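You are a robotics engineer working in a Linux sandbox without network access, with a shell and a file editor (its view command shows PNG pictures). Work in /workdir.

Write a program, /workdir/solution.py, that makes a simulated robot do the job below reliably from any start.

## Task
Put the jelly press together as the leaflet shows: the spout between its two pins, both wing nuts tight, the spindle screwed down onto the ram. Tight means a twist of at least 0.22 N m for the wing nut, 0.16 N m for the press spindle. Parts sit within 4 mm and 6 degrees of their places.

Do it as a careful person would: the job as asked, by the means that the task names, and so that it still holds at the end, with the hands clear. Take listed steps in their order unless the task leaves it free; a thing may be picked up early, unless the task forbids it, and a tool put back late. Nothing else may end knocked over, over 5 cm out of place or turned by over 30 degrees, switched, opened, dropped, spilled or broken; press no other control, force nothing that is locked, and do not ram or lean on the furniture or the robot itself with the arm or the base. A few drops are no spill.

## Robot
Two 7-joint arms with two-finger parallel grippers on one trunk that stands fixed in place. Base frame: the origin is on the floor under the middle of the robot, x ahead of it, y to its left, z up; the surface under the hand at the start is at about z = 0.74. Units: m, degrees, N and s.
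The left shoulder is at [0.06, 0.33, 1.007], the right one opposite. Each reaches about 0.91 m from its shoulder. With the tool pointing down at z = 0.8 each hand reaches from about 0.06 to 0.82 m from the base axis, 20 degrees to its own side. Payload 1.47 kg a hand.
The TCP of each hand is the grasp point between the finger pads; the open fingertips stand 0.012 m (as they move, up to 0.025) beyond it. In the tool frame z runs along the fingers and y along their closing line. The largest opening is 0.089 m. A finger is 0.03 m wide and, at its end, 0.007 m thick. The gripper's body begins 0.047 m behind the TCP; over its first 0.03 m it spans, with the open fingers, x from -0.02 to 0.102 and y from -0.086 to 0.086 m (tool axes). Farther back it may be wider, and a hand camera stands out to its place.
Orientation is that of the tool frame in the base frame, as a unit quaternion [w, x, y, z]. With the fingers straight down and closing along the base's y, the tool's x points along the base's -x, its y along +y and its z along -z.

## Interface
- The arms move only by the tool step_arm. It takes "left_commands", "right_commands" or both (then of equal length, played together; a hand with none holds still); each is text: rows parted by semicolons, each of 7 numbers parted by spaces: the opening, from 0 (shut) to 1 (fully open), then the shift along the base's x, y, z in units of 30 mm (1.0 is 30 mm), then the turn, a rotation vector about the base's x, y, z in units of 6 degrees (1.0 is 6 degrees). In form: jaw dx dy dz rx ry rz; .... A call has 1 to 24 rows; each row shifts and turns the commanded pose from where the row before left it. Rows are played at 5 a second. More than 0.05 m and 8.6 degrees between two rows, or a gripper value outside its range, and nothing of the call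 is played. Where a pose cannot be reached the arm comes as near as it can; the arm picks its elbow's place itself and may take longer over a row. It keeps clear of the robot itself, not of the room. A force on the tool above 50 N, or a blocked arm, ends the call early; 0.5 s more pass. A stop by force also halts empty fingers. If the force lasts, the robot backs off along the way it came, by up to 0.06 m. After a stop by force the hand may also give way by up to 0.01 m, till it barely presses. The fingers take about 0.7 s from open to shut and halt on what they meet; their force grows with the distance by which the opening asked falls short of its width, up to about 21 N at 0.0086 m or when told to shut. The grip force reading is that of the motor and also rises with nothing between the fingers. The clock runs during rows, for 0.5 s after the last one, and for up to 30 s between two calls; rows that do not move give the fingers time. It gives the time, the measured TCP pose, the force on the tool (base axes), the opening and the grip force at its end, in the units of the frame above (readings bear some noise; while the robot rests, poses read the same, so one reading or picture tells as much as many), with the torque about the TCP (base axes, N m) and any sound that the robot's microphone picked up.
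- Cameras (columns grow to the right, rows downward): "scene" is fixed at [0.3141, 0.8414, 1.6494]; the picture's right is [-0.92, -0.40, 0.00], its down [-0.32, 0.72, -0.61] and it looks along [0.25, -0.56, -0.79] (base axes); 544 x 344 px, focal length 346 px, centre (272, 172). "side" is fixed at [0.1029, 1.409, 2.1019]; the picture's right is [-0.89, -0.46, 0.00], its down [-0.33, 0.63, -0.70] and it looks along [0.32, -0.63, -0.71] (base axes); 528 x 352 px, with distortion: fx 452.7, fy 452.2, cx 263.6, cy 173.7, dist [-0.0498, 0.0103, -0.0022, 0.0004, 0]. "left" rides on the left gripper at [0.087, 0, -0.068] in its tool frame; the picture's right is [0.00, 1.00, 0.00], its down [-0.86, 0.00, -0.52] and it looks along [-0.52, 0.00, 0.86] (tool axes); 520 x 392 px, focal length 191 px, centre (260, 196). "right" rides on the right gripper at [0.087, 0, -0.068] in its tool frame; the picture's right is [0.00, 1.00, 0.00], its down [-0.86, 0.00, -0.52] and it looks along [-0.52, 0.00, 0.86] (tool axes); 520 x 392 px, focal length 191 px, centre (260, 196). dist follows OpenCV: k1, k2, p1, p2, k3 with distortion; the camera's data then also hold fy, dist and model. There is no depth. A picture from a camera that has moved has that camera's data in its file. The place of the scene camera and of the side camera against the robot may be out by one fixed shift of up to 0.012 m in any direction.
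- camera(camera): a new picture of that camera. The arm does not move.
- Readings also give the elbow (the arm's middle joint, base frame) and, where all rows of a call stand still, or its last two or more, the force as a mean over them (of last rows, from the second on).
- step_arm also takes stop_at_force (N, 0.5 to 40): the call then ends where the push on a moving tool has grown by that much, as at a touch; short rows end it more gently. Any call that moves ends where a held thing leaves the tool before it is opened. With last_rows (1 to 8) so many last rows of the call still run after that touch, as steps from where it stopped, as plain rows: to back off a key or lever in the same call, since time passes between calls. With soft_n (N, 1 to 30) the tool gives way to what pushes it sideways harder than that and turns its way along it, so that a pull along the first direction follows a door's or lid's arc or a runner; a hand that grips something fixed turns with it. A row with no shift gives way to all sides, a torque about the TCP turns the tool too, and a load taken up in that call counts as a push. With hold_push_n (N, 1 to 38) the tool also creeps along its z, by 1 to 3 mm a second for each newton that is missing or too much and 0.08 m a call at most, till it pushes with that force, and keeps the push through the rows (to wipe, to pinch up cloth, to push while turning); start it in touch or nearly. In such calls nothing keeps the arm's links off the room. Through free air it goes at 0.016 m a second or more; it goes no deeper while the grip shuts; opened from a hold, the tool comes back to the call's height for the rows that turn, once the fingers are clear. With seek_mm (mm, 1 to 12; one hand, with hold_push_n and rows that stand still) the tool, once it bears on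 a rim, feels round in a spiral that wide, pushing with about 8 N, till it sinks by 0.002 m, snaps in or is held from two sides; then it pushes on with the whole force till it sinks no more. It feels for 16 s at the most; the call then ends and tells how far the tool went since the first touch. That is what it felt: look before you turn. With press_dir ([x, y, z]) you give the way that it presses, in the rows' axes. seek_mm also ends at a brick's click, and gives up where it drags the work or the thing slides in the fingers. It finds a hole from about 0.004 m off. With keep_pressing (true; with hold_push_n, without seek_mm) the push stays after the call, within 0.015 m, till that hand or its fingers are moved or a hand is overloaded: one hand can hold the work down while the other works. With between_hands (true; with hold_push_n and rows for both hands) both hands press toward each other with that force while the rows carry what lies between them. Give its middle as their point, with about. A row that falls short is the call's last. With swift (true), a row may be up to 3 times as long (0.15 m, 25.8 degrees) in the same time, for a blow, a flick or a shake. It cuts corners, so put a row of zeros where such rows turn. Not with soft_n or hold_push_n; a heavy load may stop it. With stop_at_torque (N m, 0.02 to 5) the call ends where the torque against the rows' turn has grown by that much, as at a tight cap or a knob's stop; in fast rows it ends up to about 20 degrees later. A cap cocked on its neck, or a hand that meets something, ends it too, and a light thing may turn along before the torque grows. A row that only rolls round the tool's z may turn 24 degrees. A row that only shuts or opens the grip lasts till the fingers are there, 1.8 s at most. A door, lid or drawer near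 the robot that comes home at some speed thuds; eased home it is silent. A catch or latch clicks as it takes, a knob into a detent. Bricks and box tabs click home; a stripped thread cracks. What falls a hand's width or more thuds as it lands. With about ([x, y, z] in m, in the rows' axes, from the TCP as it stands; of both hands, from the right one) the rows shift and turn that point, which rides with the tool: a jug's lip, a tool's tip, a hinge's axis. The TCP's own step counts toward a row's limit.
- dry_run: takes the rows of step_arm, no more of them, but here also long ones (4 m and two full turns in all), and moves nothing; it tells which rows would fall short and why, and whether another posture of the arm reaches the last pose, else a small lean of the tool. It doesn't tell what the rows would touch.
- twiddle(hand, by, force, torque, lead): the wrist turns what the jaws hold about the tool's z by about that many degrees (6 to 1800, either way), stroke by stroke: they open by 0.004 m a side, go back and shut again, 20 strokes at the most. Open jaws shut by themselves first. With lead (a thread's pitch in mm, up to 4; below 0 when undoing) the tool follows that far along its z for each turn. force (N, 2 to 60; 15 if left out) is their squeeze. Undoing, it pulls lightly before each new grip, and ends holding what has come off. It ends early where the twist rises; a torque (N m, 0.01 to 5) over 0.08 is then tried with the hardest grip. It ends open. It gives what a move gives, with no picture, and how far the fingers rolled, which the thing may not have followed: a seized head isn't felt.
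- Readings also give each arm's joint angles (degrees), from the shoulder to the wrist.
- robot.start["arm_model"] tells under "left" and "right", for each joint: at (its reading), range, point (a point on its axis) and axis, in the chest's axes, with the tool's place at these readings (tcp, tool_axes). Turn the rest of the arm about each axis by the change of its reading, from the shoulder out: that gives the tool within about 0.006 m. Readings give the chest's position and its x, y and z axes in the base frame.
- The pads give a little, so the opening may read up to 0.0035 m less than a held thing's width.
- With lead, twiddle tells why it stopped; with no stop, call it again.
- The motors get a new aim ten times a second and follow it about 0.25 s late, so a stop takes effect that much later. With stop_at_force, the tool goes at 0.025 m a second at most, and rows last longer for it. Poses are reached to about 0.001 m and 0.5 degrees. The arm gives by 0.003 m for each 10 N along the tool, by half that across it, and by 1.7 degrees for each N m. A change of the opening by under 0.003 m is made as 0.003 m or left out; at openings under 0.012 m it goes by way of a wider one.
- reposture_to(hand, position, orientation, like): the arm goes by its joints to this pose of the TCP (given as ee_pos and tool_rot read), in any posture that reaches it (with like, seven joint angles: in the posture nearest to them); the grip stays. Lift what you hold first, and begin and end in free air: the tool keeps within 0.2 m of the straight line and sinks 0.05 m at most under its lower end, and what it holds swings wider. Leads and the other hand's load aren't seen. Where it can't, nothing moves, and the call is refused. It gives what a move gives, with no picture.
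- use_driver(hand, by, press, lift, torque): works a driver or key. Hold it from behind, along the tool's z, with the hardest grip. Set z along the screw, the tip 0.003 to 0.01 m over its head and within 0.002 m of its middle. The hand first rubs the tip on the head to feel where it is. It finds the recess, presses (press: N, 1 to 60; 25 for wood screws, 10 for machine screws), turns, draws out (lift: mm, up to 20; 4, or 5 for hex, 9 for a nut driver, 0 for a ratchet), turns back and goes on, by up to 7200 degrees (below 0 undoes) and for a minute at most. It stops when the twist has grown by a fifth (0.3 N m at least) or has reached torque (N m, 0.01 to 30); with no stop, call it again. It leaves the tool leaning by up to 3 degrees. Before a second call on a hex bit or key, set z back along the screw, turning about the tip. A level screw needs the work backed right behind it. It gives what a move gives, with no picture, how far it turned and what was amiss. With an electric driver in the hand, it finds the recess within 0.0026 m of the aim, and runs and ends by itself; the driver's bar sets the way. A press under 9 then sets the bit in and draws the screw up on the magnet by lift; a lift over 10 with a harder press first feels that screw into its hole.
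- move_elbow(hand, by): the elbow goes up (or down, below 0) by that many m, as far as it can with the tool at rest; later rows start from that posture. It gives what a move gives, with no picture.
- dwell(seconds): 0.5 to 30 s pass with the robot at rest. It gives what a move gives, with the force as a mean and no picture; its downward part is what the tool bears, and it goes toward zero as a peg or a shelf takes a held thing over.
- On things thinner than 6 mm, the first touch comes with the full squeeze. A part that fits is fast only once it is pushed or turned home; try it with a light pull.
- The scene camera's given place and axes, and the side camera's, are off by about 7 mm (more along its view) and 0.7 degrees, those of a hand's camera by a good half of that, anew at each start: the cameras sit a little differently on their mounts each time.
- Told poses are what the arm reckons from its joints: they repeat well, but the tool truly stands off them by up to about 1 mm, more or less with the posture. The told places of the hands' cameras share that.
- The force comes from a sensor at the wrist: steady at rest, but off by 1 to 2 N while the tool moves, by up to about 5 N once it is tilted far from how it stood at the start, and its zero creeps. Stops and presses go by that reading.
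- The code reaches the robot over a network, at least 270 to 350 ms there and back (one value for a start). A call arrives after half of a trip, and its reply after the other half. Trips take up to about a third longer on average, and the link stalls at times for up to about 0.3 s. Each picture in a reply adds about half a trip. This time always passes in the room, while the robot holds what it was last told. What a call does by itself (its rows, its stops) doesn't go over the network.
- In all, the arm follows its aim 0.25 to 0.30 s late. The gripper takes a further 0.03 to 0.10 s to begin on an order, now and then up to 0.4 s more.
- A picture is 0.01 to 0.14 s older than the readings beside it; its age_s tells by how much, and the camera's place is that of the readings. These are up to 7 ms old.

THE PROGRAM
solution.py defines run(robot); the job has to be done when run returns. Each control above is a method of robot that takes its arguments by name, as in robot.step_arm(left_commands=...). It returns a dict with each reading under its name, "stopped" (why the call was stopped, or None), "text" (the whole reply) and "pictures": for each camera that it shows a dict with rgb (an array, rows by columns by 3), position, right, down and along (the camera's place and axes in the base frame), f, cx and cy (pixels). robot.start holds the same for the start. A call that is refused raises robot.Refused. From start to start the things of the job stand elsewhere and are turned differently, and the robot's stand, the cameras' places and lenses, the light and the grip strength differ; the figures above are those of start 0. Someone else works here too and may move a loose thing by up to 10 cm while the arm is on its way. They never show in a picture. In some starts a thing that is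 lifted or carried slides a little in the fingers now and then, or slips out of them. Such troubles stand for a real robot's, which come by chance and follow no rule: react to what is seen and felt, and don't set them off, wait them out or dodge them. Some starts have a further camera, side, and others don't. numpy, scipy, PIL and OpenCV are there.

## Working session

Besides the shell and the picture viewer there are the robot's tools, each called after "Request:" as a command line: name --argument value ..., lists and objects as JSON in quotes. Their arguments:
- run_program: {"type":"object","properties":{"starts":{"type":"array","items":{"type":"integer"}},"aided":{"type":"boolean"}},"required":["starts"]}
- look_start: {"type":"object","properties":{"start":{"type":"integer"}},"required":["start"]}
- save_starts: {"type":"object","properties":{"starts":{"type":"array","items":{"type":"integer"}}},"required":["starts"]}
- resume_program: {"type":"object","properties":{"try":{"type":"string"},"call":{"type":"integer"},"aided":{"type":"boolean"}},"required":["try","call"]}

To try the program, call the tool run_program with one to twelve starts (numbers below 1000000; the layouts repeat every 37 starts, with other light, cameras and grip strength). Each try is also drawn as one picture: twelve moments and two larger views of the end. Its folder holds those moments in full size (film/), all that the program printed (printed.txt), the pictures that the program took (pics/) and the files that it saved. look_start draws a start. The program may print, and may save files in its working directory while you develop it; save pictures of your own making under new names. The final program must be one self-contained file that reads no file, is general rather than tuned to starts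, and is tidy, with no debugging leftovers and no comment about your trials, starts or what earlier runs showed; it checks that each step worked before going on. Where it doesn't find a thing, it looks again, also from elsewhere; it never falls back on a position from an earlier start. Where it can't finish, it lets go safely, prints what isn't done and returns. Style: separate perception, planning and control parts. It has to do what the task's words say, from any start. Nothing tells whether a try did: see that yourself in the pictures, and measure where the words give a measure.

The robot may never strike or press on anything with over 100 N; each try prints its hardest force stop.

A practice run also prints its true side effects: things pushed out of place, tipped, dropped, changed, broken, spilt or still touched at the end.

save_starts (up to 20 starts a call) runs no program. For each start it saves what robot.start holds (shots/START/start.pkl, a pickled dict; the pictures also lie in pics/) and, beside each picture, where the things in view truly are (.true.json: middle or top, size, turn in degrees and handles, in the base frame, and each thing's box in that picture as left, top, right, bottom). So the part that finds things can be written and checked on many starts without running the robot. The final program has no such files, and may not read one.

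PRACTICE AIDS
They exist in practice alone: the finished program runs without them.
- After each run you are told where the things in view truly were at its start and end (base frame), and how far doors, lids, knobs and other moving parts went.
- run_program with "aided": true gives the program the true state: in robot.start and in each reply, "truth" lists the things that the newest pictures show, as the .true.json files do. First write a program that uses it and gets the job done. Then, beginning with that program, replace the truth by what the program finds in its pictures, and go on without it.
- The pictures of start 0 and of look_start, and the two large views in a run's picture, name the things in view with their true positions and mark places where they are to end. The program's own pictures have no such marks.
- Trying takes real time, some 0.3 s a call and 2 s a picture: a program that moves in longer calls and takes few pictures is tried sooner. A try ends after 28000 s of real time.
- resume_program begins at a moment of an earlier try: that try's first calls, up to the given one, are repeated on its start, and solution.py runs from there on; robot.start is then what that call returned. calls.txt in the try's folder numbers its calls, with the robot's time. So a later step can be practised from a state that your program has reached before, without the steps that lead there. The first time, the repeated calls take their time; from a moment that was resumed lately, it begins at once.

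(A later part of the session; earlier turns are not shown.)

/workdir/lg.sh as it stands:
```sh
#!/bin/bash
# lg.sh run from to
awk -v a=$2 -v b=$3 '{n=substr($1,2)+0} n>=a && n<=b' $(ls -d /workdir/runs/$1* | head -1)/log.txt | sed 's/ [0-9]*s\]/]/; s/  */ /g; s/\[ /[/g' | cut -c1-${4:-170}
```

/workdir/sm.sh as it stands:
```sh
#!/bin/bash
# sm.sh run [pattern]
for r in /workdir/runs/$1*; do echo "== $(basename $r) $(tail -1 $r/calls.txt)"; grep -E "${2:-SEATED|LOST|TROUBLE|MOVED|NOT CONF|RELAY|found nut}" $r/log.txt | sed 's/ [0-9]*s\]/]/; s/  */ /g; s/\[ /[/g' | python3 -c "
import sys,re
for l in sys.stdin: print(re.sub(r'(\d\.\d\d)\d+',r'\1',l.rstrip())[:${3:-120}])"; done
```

Request:
run_program --starts '[395,400,370,378,380,381,393,396,402,404]'

```text
start 395: the program ran to its end; ended at 2138 s after 882 calls; force stops 0; side effects: none; picture: runs/054_start395/film.png
truly, at the start (base frame, m): jelly press stand middle [0.583, 0.192, 0.835], turned -89.0 degrees; juice pan middle [0.444, 0.543, 0.75], turned 67.0 degrees; socket ring middle [0.689, 0.44, 0.749], turned -77.0 degrees; oak stave middle [0.339, 0.085, 0.787], turned -55.0 degrees; oak stave middle [0.427, 0.037, 0.787], turned -19.0 degrees; oak stave middle [0.427, -0.304, 0.787], turned -121.0 degrees; oak stave middle [0.326, -0.06, 0.787], turned 127.0 degrees; oak stave middle [0.444, 0.154, 0.787], turned 82.0 degrees; oak stave middle [0.516, -0.084, 0.787], turned -108.0 degrees; oak stave middle [0.385, -0.096, 0.795], turned -90.0 degrees; oak stave middle [0.726, -0.105, 0.787], turned -113.0 degrees; oak stave middle [0.353, -0.303, 0.787], turned -164.0 degrees; basket hoop middle [0.612, -0.069, 0.748], turned -93.0 degrees; wooden ram middle [0.763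, 0.619, 0.788], turned 122.0 degrees; press yoke middle [0.39, 0.191, 0.751], turned -92.0 degrees; thick washer middle [0.501, -0.2, 0.758], turned -90.0 degrees
truly, at the end (base frame, m): jelly press stand middle [0.583, 0.192, 0.835], turned -89.0 degrees; juice pan middle [0.569, 0.191, 0.782], turned -89.0 degrees; socket ring middle [0.585, 0.191, 0.785], turned -89.0 degrees; oak stave middle [0.61, 0.24, 0.827], turned -29.0 degrees; oak stave middle [0.572, 0.246, 0.827], turned -169.0 degrees; oak stave middle [0.527, 0.19, 0.827], turned -89.0 degrees; oak stave middle [0.539, 0.226, 0.827], turned 51.0 degrees; oak stave middle [0.574, 0.135, 0.827], turned -9.0 degrees; oak stave middle [0.612, 0.143, 0.827], turned 31.0 degrees; oak stave middle [0.541, 0.154, 0.827], turned -48.0 degrees; oak stave middle [0.636, 0.211, 0.827], turned 111.0 degrees; oak stave middle [0.636, 0.173, 0.827], turned 71.0 degrees; basket hoop middle [0.582, 0.192, 0.865], turned 31.0 degrees; wooden ram middle [0.584, 0.19, 0.842], turned -6.0 degrees; press yoke middle [0.584, 0.191, 0.911], turned 91.0 degrees; thick washer middle [0.58, 0.303, 0.918], turned -176.0 degrees
The press is put together.

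start 400: the program ran to its end; ended at 2295 s after 943 calls; force stops 0; side effects: none; picture: runs/054_start400/film.png
truly, at the start (base frame, m): jelly press stand middle [0.625, 0.324, 0.835], turned 4.0 degrees; juice pan middle [0.517, 0.672, 0.75], turned 4.0 degrees; socket ring middle [0.712, 0.535, 0.749], turned -97.0 degrees; oak stave middle [0.47, -0.136, 0.787], turned 127.0 degrees; oak stave middle [0.492, 0.17, 0.787], turned -81.0 degrees; oak stave middle [0.546, 0.081, 0.795], turned -93.0 degrees; oak stave middle [0.409, -0.167, 0.787], turned -47.0 degrees; oak stave middle [0.38, 0.165, 0.787], turned -39.0 degrees; oak stave middle [0.379, 0.107, 0.787], turned -73.0 degrees; oak stave middle [0.388, 0.054, 0.787], turned -110.0 degrees; oak stave middle [0.378, 0.222, 0.787], turned -85.0 degrees; oak stave middle [0.432, -0.094, 0.787], turned 89.0 degrees; basket hoop middle [0.732, 0.074, 0.748], turned -97.0 degrees; wooden ram middle [0.754, 0.765, 0.788], turned -8.0 degrees; press yoke middle [0.435, 0.3, 0.751], turned -90.0 degrees; thick washer middle [0.639, -0.13, 0.758], turned -73.0 degrees
truly, at the end (base frame, m): jelly press stand middle [0.625, 0.324, 0.835], turned 3.0 degrees; juice pan middle [0.626, 0.309, 0.782], turned 3.0 degrees; socket ring middle [0.624, 0.323, 0.785], turned 163.0 degrees; oak stave middle [0.603, 0.376, 0.827], turned -157.0 degrees; oak stave middle [0.68, 0.318, 0.827], turned -97.0 degrees; oak stave middle [0.672, 0.355, 0.827], turned -57.0 degrees; oak stave middle [0.628, 0.269, 0.827], turned 3.0 degrees; oak stave middle [0.575, 0.35, 0.827], turned 63.0 degrees; oak stave middle [0.663, 0.284, 0.827], turned -137.0 degrees; oak stave middle [0.591,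 0.28, 0.827], turned -37.0 degrees; oak stave middle [0.57, 0.312, 0.827], turned -77.0 degrees; oak stave middle [0.641, 0.378, 0.827], turned 163.0 degrees; basket hoop middle [0.625, 0.326, 0.865], turned -37.0 degrees; wooden ram middle [0.627, 0.325, 0.842], turned -96.0 degrees; press yoke middle [0.624, 0.324, 0.911], turned 3.0 degrees; thick washer middle [0.737, 0.332, 0.918], turned -74.0 degrees
Setback: the washer is not where it was
The press is put together.

start 370: the program ran to its end; ended at 3013 s after 1245 calls; force stops 0; side effects: none; picture: runs/054_start370/film.png
truly, at the start (base frame, m): jelly press stand middle [0.703, 0.205, 0.835], turned -10.0 degrees; juice pan middle [0.55, 0.505, 0.75], turned 171.0 degrees; socket ring middle [0.797, 0.439, 0.749], turned 174.0 degrees; oak stave middle [0.504, 0.053, 0.787], turned 27.0 degrees; oak stave middle [0.442, 0.063, 0.787], turned 38.0 degrees; oak stave middle [0.793, -0.153, 0.787], turned -117.0 degrees; oak stave middle [0.441, -0.061, 0.787], turned -76.0 degrees; oak stave middle [0.454, 0.175, 0.787], turned -98.0 degrees; oak stave middle [0.5, -0.167, 0.787], turned 179.0 degrees; oak stave middle [0.555, -0.16, 0.787], turned -168.0 degrees; oak stave middle [0.629, -0.044, 0.787], turned 80.0 degrees; oak stave middle [0.681, -0.136, 0.787], turned 104.0 degrees; basket hoop middle [0.741, -0.021, 0.748], turned -97.0 degrees; wooden ram middle [0.852, 0.636, 0.788], turned -161.0 degrees; press yoke middle [0.504, 0.225, 0.751], turned -94.0 degrees; thick washer middle [0.608, -0.244, 0.758], turned -80.0 degrees
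truly, at the end (base frame, m): jelly press stand middle [0.703, 0.205, 0.835], turned -10.0 degrees; juice pan middle [0.701, 0.19, 0.782], turned -10.0 degrees; socket ring middle [0.702, 0.203, 0.785], turned 150.0 degrees; oak stave middle [0.661, 0.241, 0.827], turned -130.0 degrees; oak stave middle [0.756, 0.223, 0.827], turned -70.0 degrees; oak stave middle [0.694, 0.15, 0.827], turned -10.0 degrees; oak stave middle [0.731, 0.156, 0.827], turned -150.0 degrees; oak stave middle [0.648, 0.205, 0.827], turned -90.0 degrees; oak stave middle [0.661, 0.169, 0.827], turned 130.0 degrees; oak stave middle [0.694, 0.26, 0.828], turned -170.0 degrees; oak stave middle [0.756, 0.186, 0.827], turned 70.0 degrees; oak stave middle [0.731, 0.253, 0.827], turned -30.0 degrees; basket hoop middle [0.705, 0.204, 0.865], turned -130.0 degrees; wooden ram middle [0.703, 0.204, 0.842], turned 179.0 degrees; press yoke middle [0.703, 0.205, 0.911], turned -11.0 degrees; thick washer middle [0.594, 0.224, 0.918], turned -89.0 degrees
Setback: the ring is not where it was
Stopped: the next part can't be got into its place
Not done: nut, spindle

start 378: the program ran to its end; ended at 2597 s after 1062 calls; force stops 0; side effects: none; picture: runs/054_start378/film.png
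truly, at the start (base frame, m): jelly press stand middle [0.618, 0.148, 0.835], turned -91.0 degrees; juice pan middle [0.517, 0.404, 0.75], turned -92.0 degrees; socket ring middle [0.73, 0.397, 0.749], turned -175.0 degrees; oak stave middle [0.409, 0.059, 0.787], turned -79.0 degrees; oak stave middle [0.658, -0.356, 0.787], turned -65.0 degrees; oak stave middle [0.768, 0.219, 0.787], turned 98.0 degrees; oak stave middle [0.378, -0.185, 0.787], turned -152.0 degrees; oak stave middle [0.39, 0.109, 0.787], turned -51.0 degrees; oak stave middle [0.812, -0.016, 0.787], turned -40.0 degrees; oak stave middle [0.616, -0.006, 0.755], turned 33.0 degrees; oak stave middle [0.545, -0.316, 0.787], turned 16.0 degrees; oak stave middle [0.816, -0.249, 0.787], turned 170.0 degrees; basket hoop middle [0.667, -0.095, 0.748], turned -90.0 degrees; wooden ram middle [0.765, 0.605, 0.788], turned 111.0 degrees; press yoke middle [0.462, 0.136, 0.751], turned -90.0 degrees; thick washer middle [0.551, -0.25, 0.758], turned -90.0 degrees
truly, at the end (base frame, m): jelly press stand middle [0.618, 0.148, 0.835], turned -91.0 degrees; juice pan middle [0.605, 0.148, 0.782], turned -92.0 degrees; socket ring middle [0.618, 0.146, 0.785], turned 108.0 degrees; oak stave middle [0.613, 0.203, 0.827], turned 8.0 degrees; oak stave middle [0.673, 0.164, 0.827], turned -72.0 degrees; oak stave middle [0.65, 0.195, 0.827], turned -32.0 degrees; oak stave middle [0.609, 0.092, 0.827], turned 167.0 degrees; oak stave middle [0.647, 0.098, 0.827], turned 28.0 degrees; oak stave middle [0.672, 0.126, 0.827], turned -112.0 degrees; oak stave middle [0.564, 0.149, 0.827], turned -92.0 degrees; oak stave middle [0.576, 0.113, 0.827], turned 128.0 degrees; oak stave middle [0.579, 0.185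, 0.827], turned 48.0 degrees; basket hoop middle [0.622, 0.148, 0.865], turned -92.0 degrees; wooden ram middle [0.62, 0.147, 0.842], turned 49.0 degrees; press yoke middle [0.618, 0.148, 0.911], turned 89.0 degrees; thick washer middle [0.615, 0.035, 0.918], turned -148.0 degrees
Setback: the yoke is not where it was
The press is put together.

start 380: the program ran to its end; ended at 2367 s after 984 calls; force stops 0; side effects: none; picture: runs/054_start380/film.png
truly, at the start (base frame, m): jelly press stand middle [0.637, 0.194, 0.835], turned -95.0 degrees; juice pan middle [0.486, 0.506, 0.75], turned 63.0 degrees; socket ring middle [0.73, 0.45, 0.749], turned -96.0 degrees; oak stave middle [0.385, -0.218, 0.787], turned -91.0 degrees; oak stave middle [0.389, 0.161, 0.787], turned 92.0 degrees; oak stave middle [0.531, 0.048, 0.755], turned 12.0 degrees; oak stave middle [0.476, 0.245, 0.787], turned -96.0 degrees; oak stave middle [0.488, 0.081, 0.787], turned 176.0 degrees; oak stave middle [0.381, 0.107, 0.787], turned -54.0 degrees; oak stave middle [0.38, -0.042, 0.787], turned -86.0 degrees; oak stave middle [0.767, -0.26, 0.787], turned 26.0 degrees; oak stave middle [0.535, -0.096, 0.795], turned -90.0 degrees; basket hoop middle [0.656, -0.064, 0.748], turned -95.0 degrees; wooden ram middle [0.704, 0.63, 0.788], turned -120.0 degrees; press yoke middle [0.435, 0.2, 0.751], turned -90.0 degrees; thick washer middle [0.551, -0.2, 0.758], turned -90.0 degrees
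truly, at the end (base frame, m): jelly press stand middle [0.637, 0.194, 0.835], turned -95.0 degrees; juice pan middle [0.623, 0.194, 0.782], turned -94.0 degrees; socket ring middle [0.638, 0.191, 0.785], turned -174.0 degrees; oak stave middle [0.692, 0.209, 0.827], turned -74.0 degrees; oak stave middle [0.669, 0.24, 0.827], turned 146.0 degrees; oak stave middle [0.582, 0.197, 0.827], turned 86.0 degrees; oak stave middle [0.632, 0.249, 0.827], turned 6.0 degrees; oak stave middle [0.625, 0.139, 0.827], turned 166.0 degrees; oak stave middle [0.593, 0.16, 0.827], turned -54.0 degrees; oak stave middle [0.597, 0.232, 0.827], turned -134.0 degrees; oak stave middle [0.689, 0.171, 0.827], turned 66.0 degrees; oak stave middle [0.663, 0.143, 0.827], turned 26.0 degrees; basket hoop middle [0.64, 0.193, 0.865], turned -93.0 degrees; wooden ram middle [0.637, 0.194, 0.842], turned 177.0 degrees; press yoke middle [0.637, 0.193, 0.911], turned 85.0 degrees; thick washer middle [0.646, 0.306, 0.918], turned -172.0 degrees
The press is put together.

start 381: the program ran to its end; ended at 2491 s after 1058 calls; force stops 0; side effects: none; picture: runs/054_start381/film.png
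truly, at the start (base frame, m): jelly press stand middle [0.567, 0.291, 0.835], turned -173.0 degrees; juice pan middle [0.405, 0.687, 0.75], turned 166.0 degrees; socket ring middle [0.632, 0.523, 0.749], turned -108.0 degrees; oak stave middle [0.32, 0.138, 0.787], turned -145.0 degrees; oak stave middle [0.566, 0.14, 0.787], turned -178.0 degrees; oak stave middle [0.431, -0.262, 0.787], turned 110.0 degrees; oak stave middle [0.287, 0.38, 0.787], turned -34.0 degrees; oak stave middle [0.302, -0.017, 0.787], turned -66.0 degrees; oak stave middle [0.353, -0.194, 0.787], turned -128.0 degrees; oak stave middle [0.695, -0.048, 0.787], turned 18.0 degrees; oak stave middle [0.551, -0.195, 0.787], turned 37.0 degrees; oak stave middle [0.443, -0.205, 0.787], turned 108.0 degrees; basket hoop middle [0.544, 0.038, 0.748], turned 99.0 degrees; wooden ram middle [0.637, 0.773, 0.788], turned 119.0 degrees; press yoke middle [0.343, 0.301, 0.751], turned -93.0 degrees; thick washer middle [0.451, -0.1, 0.758], turned -90.0 degrees
truly, at the end (base frame, m): jelly press stand middle [0.567, 0.291, 0.835], turned -173.0 degrees; juice pan middle [0.564, 0.307, 0.782], turned -174.0 degrees; socket ring middle [0.564, 0.291, 0.785], turned 106.0 degrees; oak stave middle [0.521, 0.258, 0.827], turned -54.0 degrees; oak stave middle [0.51, 0.296, 0.827], turned -94.0 degrees; oak stave middle [0.552, 0.237, 0.827], turned 166.0 degrees; oak stave middle [0.619, 0.306, 0.827], turned -74.0 degrees; oak stave middle [0.617, 0.268, 0.827], turned -114.0 degrees; oak stave middle [0.597, 0.337, 0.827], turned -34.0 degrees; oak stave middle [0.56, 0.347, 0.827], turned -174.0 degrees; oak stave middle [0.59, 0.241, 0.827], turned -154.0 degrees; oak stave middle [0.526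, 0.331, 0.827], turned -134.0 degrees; basket hoop middle [0.565, 0.289, 0.865], turned -173.0 degrees; wooden ram middle [0.563, 0.292, 0.842], turned -24.0 degrees; press yoke middle [0.566, 0.291, 0.911], turned 6.0 degrees; thick washer middle [0.678, 0.305, 0.918], turned 160.0 degrees
Setback: the ram does not look seated
Setback: the washer is not where it was
The press is put together.

start 393: the program ran to its end; ended at 2598 s after 1050 calls; force stops 0; side effects: none; picture: runs/054_start393/film.png
truly, at the start (base frame, m): jelly press stand middle [0.665, 0.1, 0.835], turned -90.0 degrees; juice pan middle [0.549, 0.366, 0.75], turned 91.0 degrees; socket ring middle [0.797, 0.365, 0.749], turned -89.0 degrees; oak stave middle [0.426, -0.235, 0.787], turned 129.0 degrees; oak stave middle [0.519, -0.053, 0.787], turned -178.0 degrees; oak stave middle [0.585, -0.104, 0.795], turned -90.0 degrees; oak stave middle [0.471, -0.055, 0.787], turned 176.0 degrees; oak stave middle [0.618, -0.247, 0.746], turned 87.0 degrees; oak stave middle [0.834, 0.064, 0.787], turned 126.0 degrees; oak stave middle [0.587, -0.414, 0.787], turned 178.0 degrees; oak stave middle [0.51, -0.409, 0.787], turned -6.0 degrees; oak stave middle [0.669, -0.383, 0.787], turned -142.0 degrees; basket hoop middle [0.75, -0.141, 0.748], turned -82.0 degrees; wooden ram middle [0.655, 0.572, 0.788], turned -11.0 degrees; press yoke middle [0.473, 0.118, 0.751], turned -79.0 degrees; thick washer middle [0.601, -0.3, 0.758], turned -90.0 degrees
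truly, at the end (base frame, m): jelly press stand middle [0.665, 0.1, 0.835], turned -90.0 degrees; juice pan middle [0.65, 0.101, 0.782], turned -90.0 degrees; socket ring middle [0.664, 0.099, 0.785], turned 150.0 degrees; oak stave middle [0.656, 0.046, 0.827], turned -9.0 degrees; oak stave middle [0.693, 0.15, 0.827], turned 150.0 degrees; oak stave middle [0.656, 0.156, 0.827], turned 10.0 degrees; oak stave middle [0.694, 0.053, 0.827], turned -150.0 degrees; oak stave middle [0.61, 0.1, 0.827], turned -89.0 degrees; oak stave middle [0.623, 0.137, 0.827], turned -130.0 degrees; oak stave middle [0.718, 0.083, 0.827], turned 71.0 degrees; oak stave middle [0.718, 0.121, 0.827], turned -70.0 degrees; oak stave middle [0.623, 0.065, 0.827], turned -50.0 degrees; basket hoop middle [0.667, 0.101, 0.865], turned -90.0 degrees; wooden ram middle [0.665, 0.101, 0.842], turned -111.0 degrees; press yoke middle [0.665, 0.1, 0.911], turned 90.0 degrees; thick washer middle [0.665, 0.212, 0.918], turned -177.0 degrees
Setback: the ring is not where it was
The press is put together.

start 396: the program ran to its end; ended at 4713 s after 1786 calls; force stops 0; side effects: none; picture: runs/054_start396/film.png
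truly, at the start (base frame, m): jelly press stand middle [0.649, 0.271, 0.835], turned -173.0 degrees; juice pan middle [0.465, 0.537, 0.75], turned -4.0 degrees; socket ring middle [0.667, 0.495, 0.749], turned -79.0 degrees; oak stave middle [0.376, 0.027, 0.787], turned 65.0 degrees; oak stave middle [0.394, -0.109, 0.755], turned -97.0 degrees; oak stave middle [0.475, 0.198, 0.787], turned 91.0 degrees; oak stave middle [0.575, -0.242, 0.787], turned -33.0 degrees; oak stave middle [0.56, 0.101, 0.787], turned -172.0 degrees; oak stave middle [0.787, -0.17, 0.787], turned -14.0 degrees; oak stave middle [0.592, -0.077, 0.787], turned -173.0 degrees; oak stave middle [0.391, 0.165, 0.787], turned 108.0 degrees; oak stave middle [0.389, 0.098, 0.787], turned 177.0 degrees; basket hoop middle [0.698, -0.007, 0.748], turned 4.0 degrees; wooden ram middle [0.676, 0.656, 0.788], turned -157.0 degrees; press yoke middle [0.435, 0.25, 0.751], turned -90.0 degrees; thick washer middle [0.565, -0.149, 0.758], turned -91.0 degrees
truly, at the end (base frame, m): jelly press stand middle [0.65, 0.271, 0.835], turned -173.0 degrees; juice pan middle [0.647, 0.285, 0.782], turned -173.0 degrees; socket ring middle [0.647, 0.269, 0.785], turned 107.0 degrees; oak stave middle [0.68, 0.317, 0.827], turned -33.0 degrees; oak stave middle [0.675, 0.22, 0.828], turned -153.0 degrees; oak stave middle [0.593, 0.273, 0.827], turned 87.0 degrees; oak stave middle [0.637, 0.215, 0.828], turned 167.0 degrees; oak stave middle [0.703, 0.286, 0.827], turned 107.0 degrees; oak stave middle [0.642, 0.325, 0.827], turned 7.0 degrees; oak stave middle [0.701, 0.248, 0.827], turned -113.0 degrees; oak stave middle [0.604, 0.236, 0.828], turned 127.0 degrees; oak stave middle [0.608, 0.308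, 0.827], turned -133.0 degrees; basket hoop middle [0.648, 0.271, 0.865], turned 28.0 degrees; wooden ram middle [0.648, 0.27, 0.842], turned 60.0 degrees; press yoke middle [0.649, 0.27, 0.911], turned 7.0 degrees; thick washer middle [0.761, 0.285, 0.918], turned -56.0 degrees
Setback: the spindle does not go in
Setback: there is no way to move the spindle
Setback: there is no way to move the spindle
Setback: there is no way to move the spindle
Setback: there is no way to move the spindle
Setback: there is no way to move the spindle
Setback: there is no way to move the spindle
Setback: there is no way to move the spindle
Setback: there is no way to move the spindle
Setback: there is no way to move the spindle
Setback: there is no way to move the spindle
Setback: there is no way to move the spindle
Setback: the spindle was not gripped well
Setback: there is no way to move the spindle
Setback: there is no way to move the spindle
Stopped: the next part can't be got into its place
Not done: spindle

start 402: the program ran to its end; ended at 1765 s after 679 calls; force stops 0; side effects: none; picture: runs/054_start402/film.png
truly, at the start (base frame, m): jelly press stand middle [0.648, 0.268, 0.835], turned -88.0 degrees; juice pan middle [0.525, 0.629, 0.75], turned -151.0 degrees; socket ring middle [0.804, 0.515, 0.749], turned -87.0 degrees; oak stave middle [0.502, 0.12, 0.787], turned -161.0 degrees; oak stave middle [0.446, -0.047, 0.787], turned -41.0 degrees; oak stave middle [0.684, 0.07, 0.787], turned 0.0 degrees; oak stave middle [0.615, -0.256, 0.787], turned -17.0 degrees; oak stave middle [0.648, -0.027, 0.787], turned -91.0 degrees; oak stave middle [0.608, -0.124, 0.76], turned 179.0 degrees; oak stave middle [0.443, 0.111, 0.787],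 turned -58.0 degrees; oak stave middle [0.426, 0.03, 0.787], turned -12.0 degrees; oak stave middle [0.431, -0.165, 0.787], turned -176.0 degrees; basket hoop middle [0.805, -0.002, 0.748], turned 177.0 degrees; wooden ram middle [0.814, 0.68, 0.788], turned -138.0 degrees; press yoke middle [0.465, 0.276, 0.751], turned -92.0 degrees; thick washer middle [0.643, -0.15, 0.758], turned -90.0 degrees
truly, at the end (base frame, m): jelly press stand middle [0.648, 0.268, 0.835], turned -88.0 degrees; juice pan middle [0.632, 0.264, 0.782], turned -90.0 degrees; socket ring middle [0.646, 0.262, 0.785], turned 149.0 degrees; oak stave middle [0.638, 0.32, 0.828], turned 9.0 degrees; oak stave middle [0.71, 0.475, 0.787], turned 80.0 degrees; oak stave middle [0.637, 0.209, 0.827], turned 169.0 degrees; oak stave middle [0.56, 0.474, 0.787], turned -20.0 degrees; oak stave middle [0.699, 0.283, 0.828], turned -71.0 degrees; oak stave middle [0.699, 0.244, 0.827], turned -111.0 degrees; oak stave middle [0.674, 0.215, 0.827], turned 29.0 degrees; oak stave middle [0.672, 0.312, 0.829], turned -31.0 degrees; oak stave middle [0.602, 0.227, 0.828], turned -51.0 degrees; basket hoop middle [0.63, 0.298, 0.831], turned 114.0 degrees; wooden ram middle [0.814, 0.68, 0.788], turned -138.0 degrees; press yoke middle [0.465, 0.276, 0.751], turned -92.0 degrees; thick washer middle [0.601, -0.143, 0.756], turned -91.0 degrees
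Setback: the ring is not where it was
Setback: the hoop slipped out of the fingers
Setback: the hoop slipped out of the fingers
Setback: the left arm did not arrive (stopped in row 9 (left hand): the force on the tool changed by as much as was asked; the commanded pose now lies on the row's line, as far along as the tool got)
Setback: the hoop was not gripped well
Setback: the hoop was not gripped well
Setback: the hoop was not gripped well
Setback: the hoop was not gripped well
Setback: the stave is not where it was
Setback: the hoop was not gripped well
Setback: the hoop was not gripped well
Setback: the hoop was not gripped well
Setback: the hoop was not gripped well
Setback: the hoop was not gripped well
Stopped: the next part can't be got into its place
Not done: stave, hoop, ram, yoke, washer, nut, spindle

start 404: the program ran to its end; ended at 4501 s after 2206 calls; force stops 0; side effects: none; picture: runs/054_start404/film.png
truly, at the start (base frame, m): jelly press stand middle [0.616, 0.128, 0.835], turned -90.0 degrees; juice pan middle [0.492, 0.439, 0.75], turned -89.0 degrees; socket ring middle [0.699, 0.452, 0.749], turned -101.0 degrees; oak stave middle [0.384, -0.198, 0.787], turned -123.0 degrees; oak stave middle [0.502, 0.299, 0.787], turned 23.0 degrees; oak stave middle [0.461, 0.152, 0.787], turned 66.0 degrees; oak stave middle [0.521, -0.203, 0.751], turned 83.0 degrees; oak stave middle [0.397, -0.32, 0.787], turned -9.0 degrees; oak stave middle [0.759, 0.118, 0.787], turned 74.0 degrees; oak stave middle [0.473, 0.089, 0.787], turned 169.0 degrees; oak stave middle [0.446, -0.37, 0.787], turned -54.0 degrees; oak stave middle [0.59, -0.33, 0.787], turned -128.0 degrees; basket hoop middle [0.722, -0.114, 0.748],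 turned 95.0 degrees; wooden ram middle [0.69, 0.675, 0.788], turned 154.0 degrees; press yoke middle [0.39, 0.159, 0.751], turned -84.0 degrees; thick washer middle [0.553, -0.252, 0.758], turned -90.0 degrees
truly, at the end (base frame, m): jelly press stand middle [0.616, 0.128, 0.835], turned -90.0 degrees; juice pan middle [0.599, 0.129, 0.782], turned -90.0 degrees; socket ring middle [0.614, 0.127, 0.785], turned -170.0 degrees; oak stave middle [0.64, 0.175, 0.828], turned -30.0 degrees; oak stave middle [0.641, 0.083, 0.828], turned 30.0 degrees; oak stave middle [0.604, 0.181, 0.828], turned -170.0 degrees; oak stave middle [0.573, 0.163, 0.828], turned 50.0 degrees; oak stave middle [0.664, 0.148, 0.828], turned 110.0 degrees; oak stave middle [0.561, 0.13, 0.828], turned -90.0 degrees; oak stave middle [0.604, 0.077, 0.828], turned 170.0 degrees; oak stave middle [0.664, 0.111, 0.828], turned -110.0 degrees; oak stave middle [0.573, 0.095, 0.828], turned -50.0 degrees; basket hoop middle [0.612, 0.128, 0.822], turned 110.0 degrees; wooden ram middle [0.677, 0.599, 0.788], turned 176.0 degrees; press yoke middle [0.39, 0.159, 0.751], turned -84.0 degrees; thick washer middle [0.553, -0.252, 0.758], turned -90.0 degrees
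Setback: the stave slipped out of the fingers
Setback: the ram does not go in
Setback: the ram does not go in
Setback: the ram does not go in
Setback: the ram does not go in
Setback: the ram does not go in
Setback: the ram does not go in
Setback: the ram does not go in
Setback: the ram does not go in
Setback: the ram does not go in
Setback: the ram does not go in
Setback: the ram does not go in
Setback: the ram does not go in
Setback: the ram does not go in
Setback: the ram does not go in
Stopped: the next part can't be got into its place
Not done: ram, yoke, washer, nut, spindle
```

```bash
cd /workdir && ./sm.sh 054 "SEATED hoop|inhand hoop|LOST" 130 | grep -v "no way\|does not go in" | cut -c1-130 | head -120
```

```text
== 054_start370 1245 3012.7 s step_arm
[87] LOST the ring is not where it was
[407] inhand hoop 0.76 0.81 [-0.9 -0.3 -0.4] [1. -0.2 -0.3]
[409] inhand hoop 0.50 0.79 [-1.4 0.2 0.8] [-0.7 0.1 -1.1] MOVED
[412] inhand hoop 0.78 0.78 [-0. -0. 0.1] [-0. -0. -0.]
[415] inhand hoop 0.77 0.78 [-0. 0. 0.1] [-0.1 -0. -0. ]
[420] SEATED hoop True [-0.06 0.00 -0.01] [-0.00 -0.00 0.01 ]
== 054_start378 1062 2597.3 s step_arm
[493] inhand hoop 0.30 0.83 [-1.6 0. -2.3] [2.4 -0.2 -1.2] MOVED
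[495] inhand hoop 0.80 0.80 [-0.1 0. -0. ] [0. 0. -0.1]
[498] inhand hoop 0.81 0.81 [-0.1 -0. 0. ] [-0. 0. -0.]
[501] inhand hoop 0.81 0.80 [-0. -0. 0.] [0. 0. -0.]
[506] SEATED hoop True [-0.39 0.37 -0.71] [0.32 -0.10 -0.11]
[571] LOST the yoke is not where it was
== 054_start380 984 2367.2 s step_arm
[447] inhand hoop 0.27 0.77 [-2.5 0.4 -1.5] [-2.4 0.3 1.3] MOVED
[449] inhand hoop 0.76 0.77 [-0.1 0. 0.1] [0. 0. 0.]
[452] inhand hoop 0.76 0.78 [-0.1 0. 0. ] [-0. 0. 0.]
[455] inhand hoop 0.75 0.76 [-0.1 0. 0.1] [0. -0. -0.]
[460] SEATED hoop True [0.07 0.05 -0.00] [0.02 -0.00 -0.00]
== 054_start381 1058 2491.1 s step_arm
[437] inhand hoop 0.16 0.60 [4. 0.7 1.4] [1.6 -0.4 -3.6] MOVED
[439] inhand hoop 0.55 0.56 [-0.3 -0. 0. ] [0. -0.2 0.1]
[442] inhand hoop 0.54 0.55 [-0. -0. 0.] [0.1 -0.1 0. ]
[445] inhand hoop 0.53 0.53 [0.1 0. 0.1] [0.1 -0.1 -0. ]
[450] SEATED hoop True [-1.71 -0.72 0.04 ] [0.74 -0.03 0.07]
[497] LOST the ram does not look seated
[585] LOST the washer is not where it was
== 054_start393 1050 2597.7 s step_arm
[92] LOST the ring is not where it was
[515] inhand hoop 0.22 0.76 [-4.4 0.1 -3.6] [4. -0.2 -3. ] MOVED
[517] inhand hoop 0.67 0.74 [-1. 0. 0.9] [-0.1 -0.1 -0.4]
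[520] inhand hoop 0.75 0.75 [-0.2 0. 0.1] [-0.1 -0. -0.1]
[523] inhand hoop 0.73 0.73 [-0.1 0. 0.1] [-0. -0. -0.1]
[528] SEATED hoop True [0.08 0.20 -1.31] [0.25 0.21 0.41]
== 054_start395 882 2138.2 s step_arm
[408] inhand hoop 0.20 0.77 [-4.1 -0.1 -3.1] [3.4 -0.5 -3.1] MOVED
[411] inhand hoop 0.76 0.77 [-0.6 0.1 0.3] [-0.2 -0.2 -0.3]
[414] inhand hoop 0.76 0.76 [-0.2 0. 0.1] [-0.1 -0.1 -0.1]
[417] inhand hoop 0.74 0.74 [-0.2 0. -0. ] [0. 0. -0.1]
[422] SEATED hoop True [-0.40 0.63 -0.88] [0.3 -0.06 -0.05]
== 054_start396 1786 4712.7 s step_arm
[426] inhand hoop 0.64 0.71 [-1.2 0.2 -0.3] [-1.1 0. -0. ]
[428] inhand hoop 0.66 0.67 [-0.2 -0. 0. ] [0. -0.1 0.1]
[431] inhand hoop 0.67 0.68 [-0.1 -0. 0. ] [0. -0.1 0.1]
[434] inhand hoop 0.65 0.65 [-0.1 0. 0.1] [0. -0. 0.]
[439] SEATED hoop True [0.33 0.21 -0.72] [0.30 0.11 0.54]
[1482] LOST the spindle was not gripped well
== 054_start400 943 2294.4 s step_arm
[341] inhand hoop 0.05 0.46 [-21.4 2.9 7.2] [2.5 -0.8 -10.3] MOVED
[343] inhand hoop 0.31 0.48 [-2.6 1.5 -0.4] [0.6 -0.4 -2.1] MOVED
[346] inhand hoop 0.50 0.60 [1.6 0.7 -1.1] [-0.8 -0.3 -1. ] MOVED
[349] inhand hoop 0.60 0.63 [-0. 0.1 -0. ] [-0. -0. -0.1]
[354] SEATED hoop True [-0.91 0.65 -0.37] [0.06 -0.03 0.04]
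[465] LOST the washer is not where it was
== 054_start402 679 1765.1 s reposture_to
[92] LOST the ring is not where it was
[420] LOST the hoop slipped out of the fingers
[445] inhand hoop 0.32 0.83 [-2.5 -0.3 -0.8] [2. -0.2 -1. ] MOVED
[447] LOST the hoop slipped out of the fingers
[463] LOST the left arm did not arrive (stopped in row 9 (left hand): the force on the tool changed by as much as was asked; the c
[495] LOST the hoop was not gripped well
[514] LOST the hoop was not gripped well
[532] LOST the hoop was not gripped well
[551] LOST the hoop was not gripped well
[561] LOST the stave is not where it was
[577] LOST the hoop was not gripped well
[595] LOST the hoop was not gripped well
[637] LOST the hoop was not gripped well
[656] LOST the hoop was not gripped well
[674] LOST the hoop was not gripped well
== 054_start404 2206 4500.5 s step_arm
[288] LOST the stave slipped out of the fingers
[489] inhand hoop 0.05 0.22 [-16. -1.5 10.7] [-1.1 0.3 7.2] MOVED
[491] inhand hoop 0.23 0.39 [-12.8 -1.9 6.8] [-3.5 -0.4 4.8] MOVED
[494] inhand hoop 0.38 0.40 [-0.2 0. -0.2] [-0.1 -0.1 0. ]
[497] inhand hoop 0.39 0.41 [-0.1 -0. -0. ] [0. -0.1 0. ]
[502] SEATED hoop True [-0.00 0.01 -0.00] [0. 0.00 -0.00]
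```

```bash
cd /workdir && ./lg.sh 054_start404 476 503 190 | grep -v "relaxed\|CHECKP" | sed "s/{'stop_at_force': \([0-9]*\)}/s\1/; s/, / /g"; echo; ./lg.sh 054_start402 408 463 170 | grep -v "relaxed\|CHECKP\|found\|recheck" | sed "s/{'stop_at_force': \([0-9]*\)}/s\1/; s/, / /g"
```

```text
[476] confirm stave 0.270 [-0.016 0.007 -0.001] 0.280 [-0.051 0.924 -0.065] [-0.011 -0.05 -0.221]
[476] SEATED stave True [-0.005 -0.014 -0.001] [0.003 -0.002 0.001]
[477] . l 22x[-177.4 287.2 169.7 -0.2 0. -95.5] p [382.9 417.3 1080.3] F [-0.8 -0.6 -0.2] T [0.07 -0.13 0.01] w21.3 g0 
[478] . l 7x[-82.3 132.3 -0.3 0.3 -0.4 -44. ] p [300.8 549.6 1080.2] F [-0.4 -1.1 -0.2] T [0.14 -0.06 0.02] w21.3 g0 
[479] . l 2x[-0.2 -0. -0.2 0.1 -0. 0.1] s10 p [301. 549.1 1080. ] F [-0.7 -0.8 -0.1] T [0.1 -0.11 0.0] w21.3 g0 
[479] TAKE right hoop [0.722 -0.114 0.748] tilt 0 lean 35 width 0.007 opening 0.029
[480] . r 18x[359.9 425.5 0. 35.8 -10.2 41.7] p [659.8 -123.9 1079.2] F [0.2 -1.0 0.4] T [0.11 0.02 0.0] w29.0 g0 
[481] confirm hoop 0.460 [-0.451 -0.592 0. ] 0.470 [-0.626 -1.171 0. ] [0. 0. 0.065]
[482] . r 3x[-0.2 -0.4 0. -0.1 -0.1 0. ] p [659.7 -124.3 1079. ] F [0.2 -1.0 0.3] T [0.11 0.01 0.0] w29.0 g0 
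[483] . r 16x[-0.1 0.1 -281.9 -0. 0.1 0.1] s10 p [659.2 -124.9 797.6] F [0.0 -0.9 0.4] T [0.08 0.01 0.0] w29.0 g0 
[484] confirm hoop 0.490 [0.247 -0.149 0. ] 0.480 [0.325 -0.204 0. ] [0. 0. 0.389]
[485] . r 3x[0.5 -0.3 -5.2 -0. -0.1 0.2] p [660.7 -125.1 792.8] F [0.1 -0.8 0.3] T [0.07 0.0 0.0] w29.0 g0 
[486] . r 6x[-1. -0.1 -15.2 0. 0.1 0.2] s4 p [659.4 -124.7 777.4] F [0.3 -1.1 0.6] T [0.09 0.02 0.02] w29.0 g0 
[487] . r 3x[0. 0. 0. 0. 0. 0.] p [659.4 -124.7 777.6] F [0.4 -1.1 0.8] T [0.12 0.07 0.01] w6.6 g20 
[488] . r 9x[0. 0. 30. 0. 0. 0.] s8 p [659.6 -124.6 807.4] F [0.3 -0.8 -0.6] T [0.11 0.09 0.02] w6.3 g20 
[489] inhand hoop 0.050 0.220 [-16. -1.5 10.7] [-1.1 0.3 7.2] MOVED
[490] . r 19x[-104.2 227.9 199.7 0.4 -3.2 21.7] p [555.6 103.1 1007.7] F [0.4 -0.6 -0.6] T [0.04 0.09 0.0] w6.3 g20 
[491] inhand hoop 0.230 0.390 [-12.8 -1.9 6.8] [-3.5 -0.4 4.8] MOVED
[491] confirm ring 0.330 [0.332 -0.761 -0. ] 0.410 [0.079 -2.284 -0.267] [0. 0. 0.391]
[491] off [0.276 -5.061 83.818] [0.12 -0.182 -6.373]
[492] . r 4x[0.8 -1.9 0. -0.2 0.1 6.4] p [556.1 101.1 1007.3] F [0.4 -0.7 -0.6] T [0.05 0.08 0.0] w6.3 g20 
[493] . r 12x[0.3 0.1 -45.2 -0. 0.5 -0.1] s4 p [556.3 101.3 962.1] F [0.3 -0.6 -0.3] T [0.0 0.06 0.0] w6.3 g20 
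[494] inhand hoop 0.380 0.400 [-0.2 0. -0.2] [-0.1 -0.1 0. ] 
[494] confirm ring 0.380 [0.011 0.012 0. ] 0.390 [0.181 -0.04 -0.157] [0. 0. -0.228]
[494] off [-0.006 0.183 38.307] [0.098 0.124 0.081]
[495] . r 3x[-0.1 -0. 0. -0. -0.2 -0.1] p [556.3 101.3 962.1] F [0.4 -0.6 -0.4] T [0.02 0.07 0.0] w6.3 g20 
[496] . r 6x[-0.1 -0. -16.4 -0.1 -0.1 -0.2] s4 p [556.2 101.2 946.1] F [0.2 -0.5 -0.6] T [0.02 0.06 -0.01] w6.3 g20 
[497] inhand hoop 0.390 0.410 [-0.1 -0. -0. ] [0. -0.1 0. ] 
[497] confirm ring 0.330 [0.02 -0.164 -0. ] 0.350 [0.436 -0.569 -0.281] [0. 0. -0.258]
[497] off [0.26 -0.861 22.349] [-0.345 -0.197 -0.403]
[498] . r 3x[-0. 0. -0.1 0.3 0.3 0.4] s4 p [556.3 101.2 945.8] F [0.2 -0.5 -0.6] T [0.03 0.07 -0.01] w6.3 g20 
[499] . r 15x[0. 0. -18.6 0. 0. 0. ] s4 p [556. 101.5 927.8] F [0.5 -0.6 -0.2] T [0.0 0.08 0.02] w5.9 g20 
[499] LEFT 0.595
[500] . r 3x[0. 0. 0. 0. 0. 0.] p [556. 101.5 927.9] F [0.5 -0.5 0.4] T [0.04 0.03 0.02] w14.7 g0 
[501] . r 4x[0. 0. 10. 0. 0. 0.] p [556. 101.3 937.8] F [0.4 -0.6 0.1] T [0.07 0.04 0.0] w14.7 g0 
[502] confirm hoop 0.100 [-0.008 0.008 -0.001] 0.130 [-0.005 0.611 -1.097] [-1.061 0.391 -1.963]
[502] SEATED hoop True [-0.004 0.01 -0.001] [0. 0.001 -0.003]
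[503] . r 16x[0. 0. 40. -42.4 4.5 -77.9] p [555.9 101. 978.2] F [0.7 -1.0 -0.3] T [0.15 0.1 0.0] w14.7 g0 

[408] . l 8x[0. 0. 43.3 0. 0. 0. ] p [592.2 265.8 910.5] F [0.0 -0.1 0.2] T [0.03 0.02 -0.01] w21.2 g0 
[409] confirm stave 0.480 [0.009 -0.002 -0.001] 0.510 [0.011 -0.455 -0.45 ] [0.259 0.034 0.299]
[409] SEATED stave True [-0.002 -0.009 -0.001] [0. -0. 0.005]
[410] . l 10x[0. 0. 149.4 0. 0. 0. ] p [592.4 266.2 1060.4] F [0.1 -0.2 0.0] T [0.05 0.04 0.0] w21.2 g0 
[411] . l reposture_to {'position': [0.5924 0.2662 1.0604] 'orientation': [0.0 0.721 -0.693 0.004] 'like': [6.656190852430979 11.199563740979954 0.0 87.83513699
[411] TAKE left hoop [0.803 -0.001 0.748] tilt 0 lean 45 width 0.007 opening 0.029
[412] . l 17x[186.8 -207.2 0. -24.2 -53.5 94.5] p [778.3 58.7 1060.5] F [-0.3 0.3 0.4] T [-0.03 0.02 -0.08] w29.2 g0 
[413] confirm hoop 0.650 [-0.155 0.282 0. ] 0.650 [-0.2 0.35 0. ] [0. 0. -0.029]
[414] . l 3x[1. 1.1 0. 0.2 -0.1 0.2] p [779.5 60.1 1060.1] F [0.1 -0.2 0.3] T [0.03 0.03 -0.02] w29.2 g0 
[415] . l 15x[-0.2 -0.3 -263.9 0.2 -0.2 0.2] s10 p [779.5 59.9 796. ] F [0.0 0.0 0.4] T [0.0 0.04 -0.03] w29.2 g0 
[416] confirm hoop 0.570 [-0.737 0.096 0. ] 0.580 [-0.81 0.115 0. ] [0. 0. -0.128]
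[417] . l 3x[-0.5 0.2 -4. -0.3 -0. -0.4] p [778.9 60.2 792. ] F [0.3 -0.3 0.3] T [0.04 0.05 0.0] w29.2 g0 
[418] . l 5x[0.1 -0.1 -14.8 -0.2 0.5 0.1] s4 p [778.5 60.3 777.7] F [0.0 -0.1 0.5] T [0.0 0.05 -0.03] w29.2 g0 
[419] . l 3x[0. 0. 0. 0. 0. 0.] p [778.5 60.4 777.8] F [0.2 0.2 0.9] T [0.03 0.07 -0.04] w6.7 g21 
[420] . l 9x[0. 0. 30. 0. 0. 0.] s8 p [778.9 60.5 800.8] F [0.0 -0.1 -0.2] T [0.04 0.0 -0.03] w0.0 g17 stopped in row 6 (left hand): the held thing 
[420] LOST the hoop slipped out of the fingers
[421] . l 14x[-57.3 21.5 82.1 0.4 46.9 -33.8] p [721.7 82.1 883.4] F [0.0 0.1 0.1] T [0.02 0.03 0.0] w0.0 g18 
[422] . l 18x[-34.1 -12.6 96.6 0.1 0.1 80.6] p [687.5 70.1 979.4] F [0.2 0.0 0.1] T [0.01 0.06 -0.01] w88.8 g0 
[424] . l 22x[-9.1 -20.1 0.3 0.1 -0.5 -155.7] p [678.4 48.5 979.3] F [-0.2 -0.5 -0.4] T [0.07 0.01 -0.01] w88.8 g0 
[425] . l 10x[-3.5 -6.1 0.4 0.2 0. -59.3] p [675.7 42.2 980.7] F [0.2 0.1 -0.2] T [0.01 0.07 0.0] w88.8 g0 
[427] . l 23x[-376.2 507.4 99.2 0.5 0.2 104.6] p [299.6 550. 1078.9] F [0.0 -0.3 0.5] T [0.07 0.03 -0.01] w88.8 g0 
[428] . l 2x[-0.1 -0.4 1. -0.1 -0.5 0.3] s10 p [299.7 549.8 1080.3] F [0.3 -0.4 0.4] T [0.08 0.08 0.0] w88.8 g0 
[429] . r 22x[374.9 476.4 -66.7 -0.2 0.3 -110.2] p [674.4 -73.2 1013.7] F [-0.6 0.6 -0.4] T [-0.06 -0.12 -0.01] w88.8 g0 
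[430] . r 3x[12.9 4.3 -34.2 0. 0.3 0. ] p [687.8 -69.4 978.1] F [-0.7 0.4 -0.4] T [-0.03 -0.11 0.0] w88.8 g0 
[432] . r 22x[-367.4 -453.4 101.8 0.2 -0.3 103.6] p [319.2 -523.6 1079.7] F [-0.4 0.3 -0.6] T [-0.02 -0.06 -0.01] w88.8 g0 
[433] . r 2x[-19. -26.4 0.2 0. 0. 6.3] p [300.4 -549.2 1080.8] F [-0.5 0.6 -0.7] T [-0.05 -0.09 0.0] w88.8 g0 
[434] . r 2x[-0.2 -0.8 -0.9 -0. 0.1 0.1] s10 p [300.2 -550.3 1079.7] F [-0.6 0.5 -0.7] T [-0.05 -0.11 0.0] w88.8 g0 
[434] TAKE left hoop [0.798 -0.001 0.748] tilt 0 lean 45 width 0.007 opening 0.029
[435] . l 22x[427.7 -563.7 0. -33.5 -30.1 3.1] p [728.6 -12.6 1079.7] F [0.2 -0.2 1.0] T [0.08 0.09 -0.02] w28.8 g0 
[436] . l 2x[19.1 -28.1 0.6 -0.1 0.1 0. ] p [746.9 -41.5 1080.4] F [0.5 0.1 0.6] T [0.02 0.09 -0.07] w28.8 g0 
[437] confirm hoop 0.680 [-0.161 -0.143 0. ] 0.680 [-0.24 -0.152 0. ] [-0. -0. -0.247]
[438] . l 3x[1. 0.3 0. 0. 0.2 0.1] p [748.4 -41.2 1080.9] F [0.4 -0.4 0.0] T [0.03 0.05 -0.05] w28.8 g0 
[439] . l 16x[-0.5 0. -285.1 -0.2 -0.2 -0.4] s10 p [747.4 -40.7 795.4] F [0.1 -0.1 0.6] T [0.06 0.06 -0.05] w28.8 g0 
[440] confirm hoop 0.580 [-0.384 0.297 0. ] 0.580 [-0.436 0.373 0. ] [-0. -0. -0.26]
[441] . l 3x[0.2 0.4 -3.5 0.1 0.3 0. ] p [747.8 -40.5 791.6] F [-0.1 -0.2 0.5] T [0.07 0.03 -0.01] w28.8 g0 
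[442] . l 5x[-0.2 0.2 -14.5 0.4 -0.2 -0. ] s4 p [747.9 -40.3 777.7] F [0.4 -0.3 0.7] T [0.08 0.1 -0.05] w28.8 g0 
[443] . l 3x[0. 0. 0. 0. 0. 0.] p [747.9 -40.4 777.7] F [0.3 -0.3 0.5] T [0.02 0.14 -0.06] w6.7 g22 
[444] . l 9x[0. 0. 30. 0. 0. 0.] s8 p [747.3 -40.1 807.2] F [0.0 -0.2 -0.9] T [-0.01 0.03 -0.02] w6.7 g22 
[445] inhand hoop 0.320 0.830 [-2.5 -0.3 -0.8] [2. -0.2 -1. ] MOVED
[446] . l 22x[-92. 194.8 185.9 -1.2 5.5 -63.2] p [655.4 154.8 993.4] F [0.5 0.1 -0.6] T [0.04 0.12 -0.05] w6.7 g22 
[447] . l 6x[-65.8 139.1 -0.3 -0.2 0.3 0.2] p [589.5 292.5 993.6] F [0.2 -0.4 0.4] T [0.08 0.05 -0.05] w0.0 g18 stopped in row 6 (left hand): the held thing left the 
[447] LOST the hoop slipped out of the fingers
[448] . l 19x[0. 0. 40. 56. 21.3 94.9] p [588.7 293.1 1034.1] F [0.3 -0.1 0.5] T [0.06 0.06 -0.01] w0.0 g18 
[449] . l 16x[59.3 -45.1 28. -0.1 0.1 -85.8] p [647.9 248.3 1062.1] F [0.2 -0.6 0.2] T [0.1 0.06 -0.01] w88.8 g0 
[451] . l 3x[0. 0. 0. 0. 0. 0.] p [647.8 248.3 1062.2] F [0.1 -0.4 0.3] T [0.08 0.04 -0.01] w88.8 g0 
[452] . l reposture_to {'position': [0.6478 0.2483 1.0622] 'orientation': [0.001 0.708 -0.706 0.001] 'like': [7.8401452119452495 25.014778577983463 0.0 68.08818
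[453] . l 12x[-18.1 11.1 -0.4 0.2 -0.3 -65.2] p [629.7 259.3 1061.9] F [0.1 0.0 0.0] T [0.03 0.04 -0.01] w88.8 g0 
[455] . l 22x[11.5 18.3 0.2 -0. 0.5 156. ] p [640.8 278.1 1061.9] F [0.1 0.1 0.1] T [0.01 0.03 -0.01] w88.8 g0 
[456] . l 14x[6.9 9.9 0.2 0.3 -0. 88.7] p [647. 288.1 1062. ] F [0.0 -0.1 0.1] T [0.04 0.03 -0.01] w88.8 g0 
[458] . l 15x[20.7 -20.2 -0.3 -0.1 -0.2 -89.7] p [666.5 267.9 1062.3] F [0.4 -0.4 0.0] T [0.08 0.09 -0.01] w88.8 g0 
[459] hoop 0.199 [-1.288 -0.141 55.89 ] 7.738
[459] TAKE left stave [0.593 0.266 0.828] tilt 0 lean 0 width 0.012 opening 0.034
[460] . l 15x[-73.9 -2.7 0. -0.2 0. 92.2] p [593. 265.2 1061.9] F [0.4 -0.5 0.2] T [0.11 0.07 -0.01] w33.6 g0 
[461] confirm stave 0.270 [0.362 -0.031 0. ] 0.260 [0.519 -0.357 0.004] [0. 0. -0.313]
[462] . l 3x[0.3 0.5 0. 0.2 0.3 0.1] p [593.5 266.3 1061.8] F [0.2 -0.4 0.1] T [0.09 0.06 -0.01] w33.6 g0 
[463] . l 9x[-0.2 -0.6 -150. 0. -0.2 -0.5] s10 p [594.8 260.8 920.9] F [-0.2 0.2 0.7] T [-0.01 0.01 -0.01] w33.6 g0 stopped in row 9 (left hand): th
[463] LOST the left arm did not arrive (stopped in row 9 (left hand): the force on the tool changed by as much as was asked; the commanded pose now lies on the row's line
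[463] TAKE left stave [0.594 0.266 0.828] tilt 0 lean 0 width 0.006 opening 0.028
```

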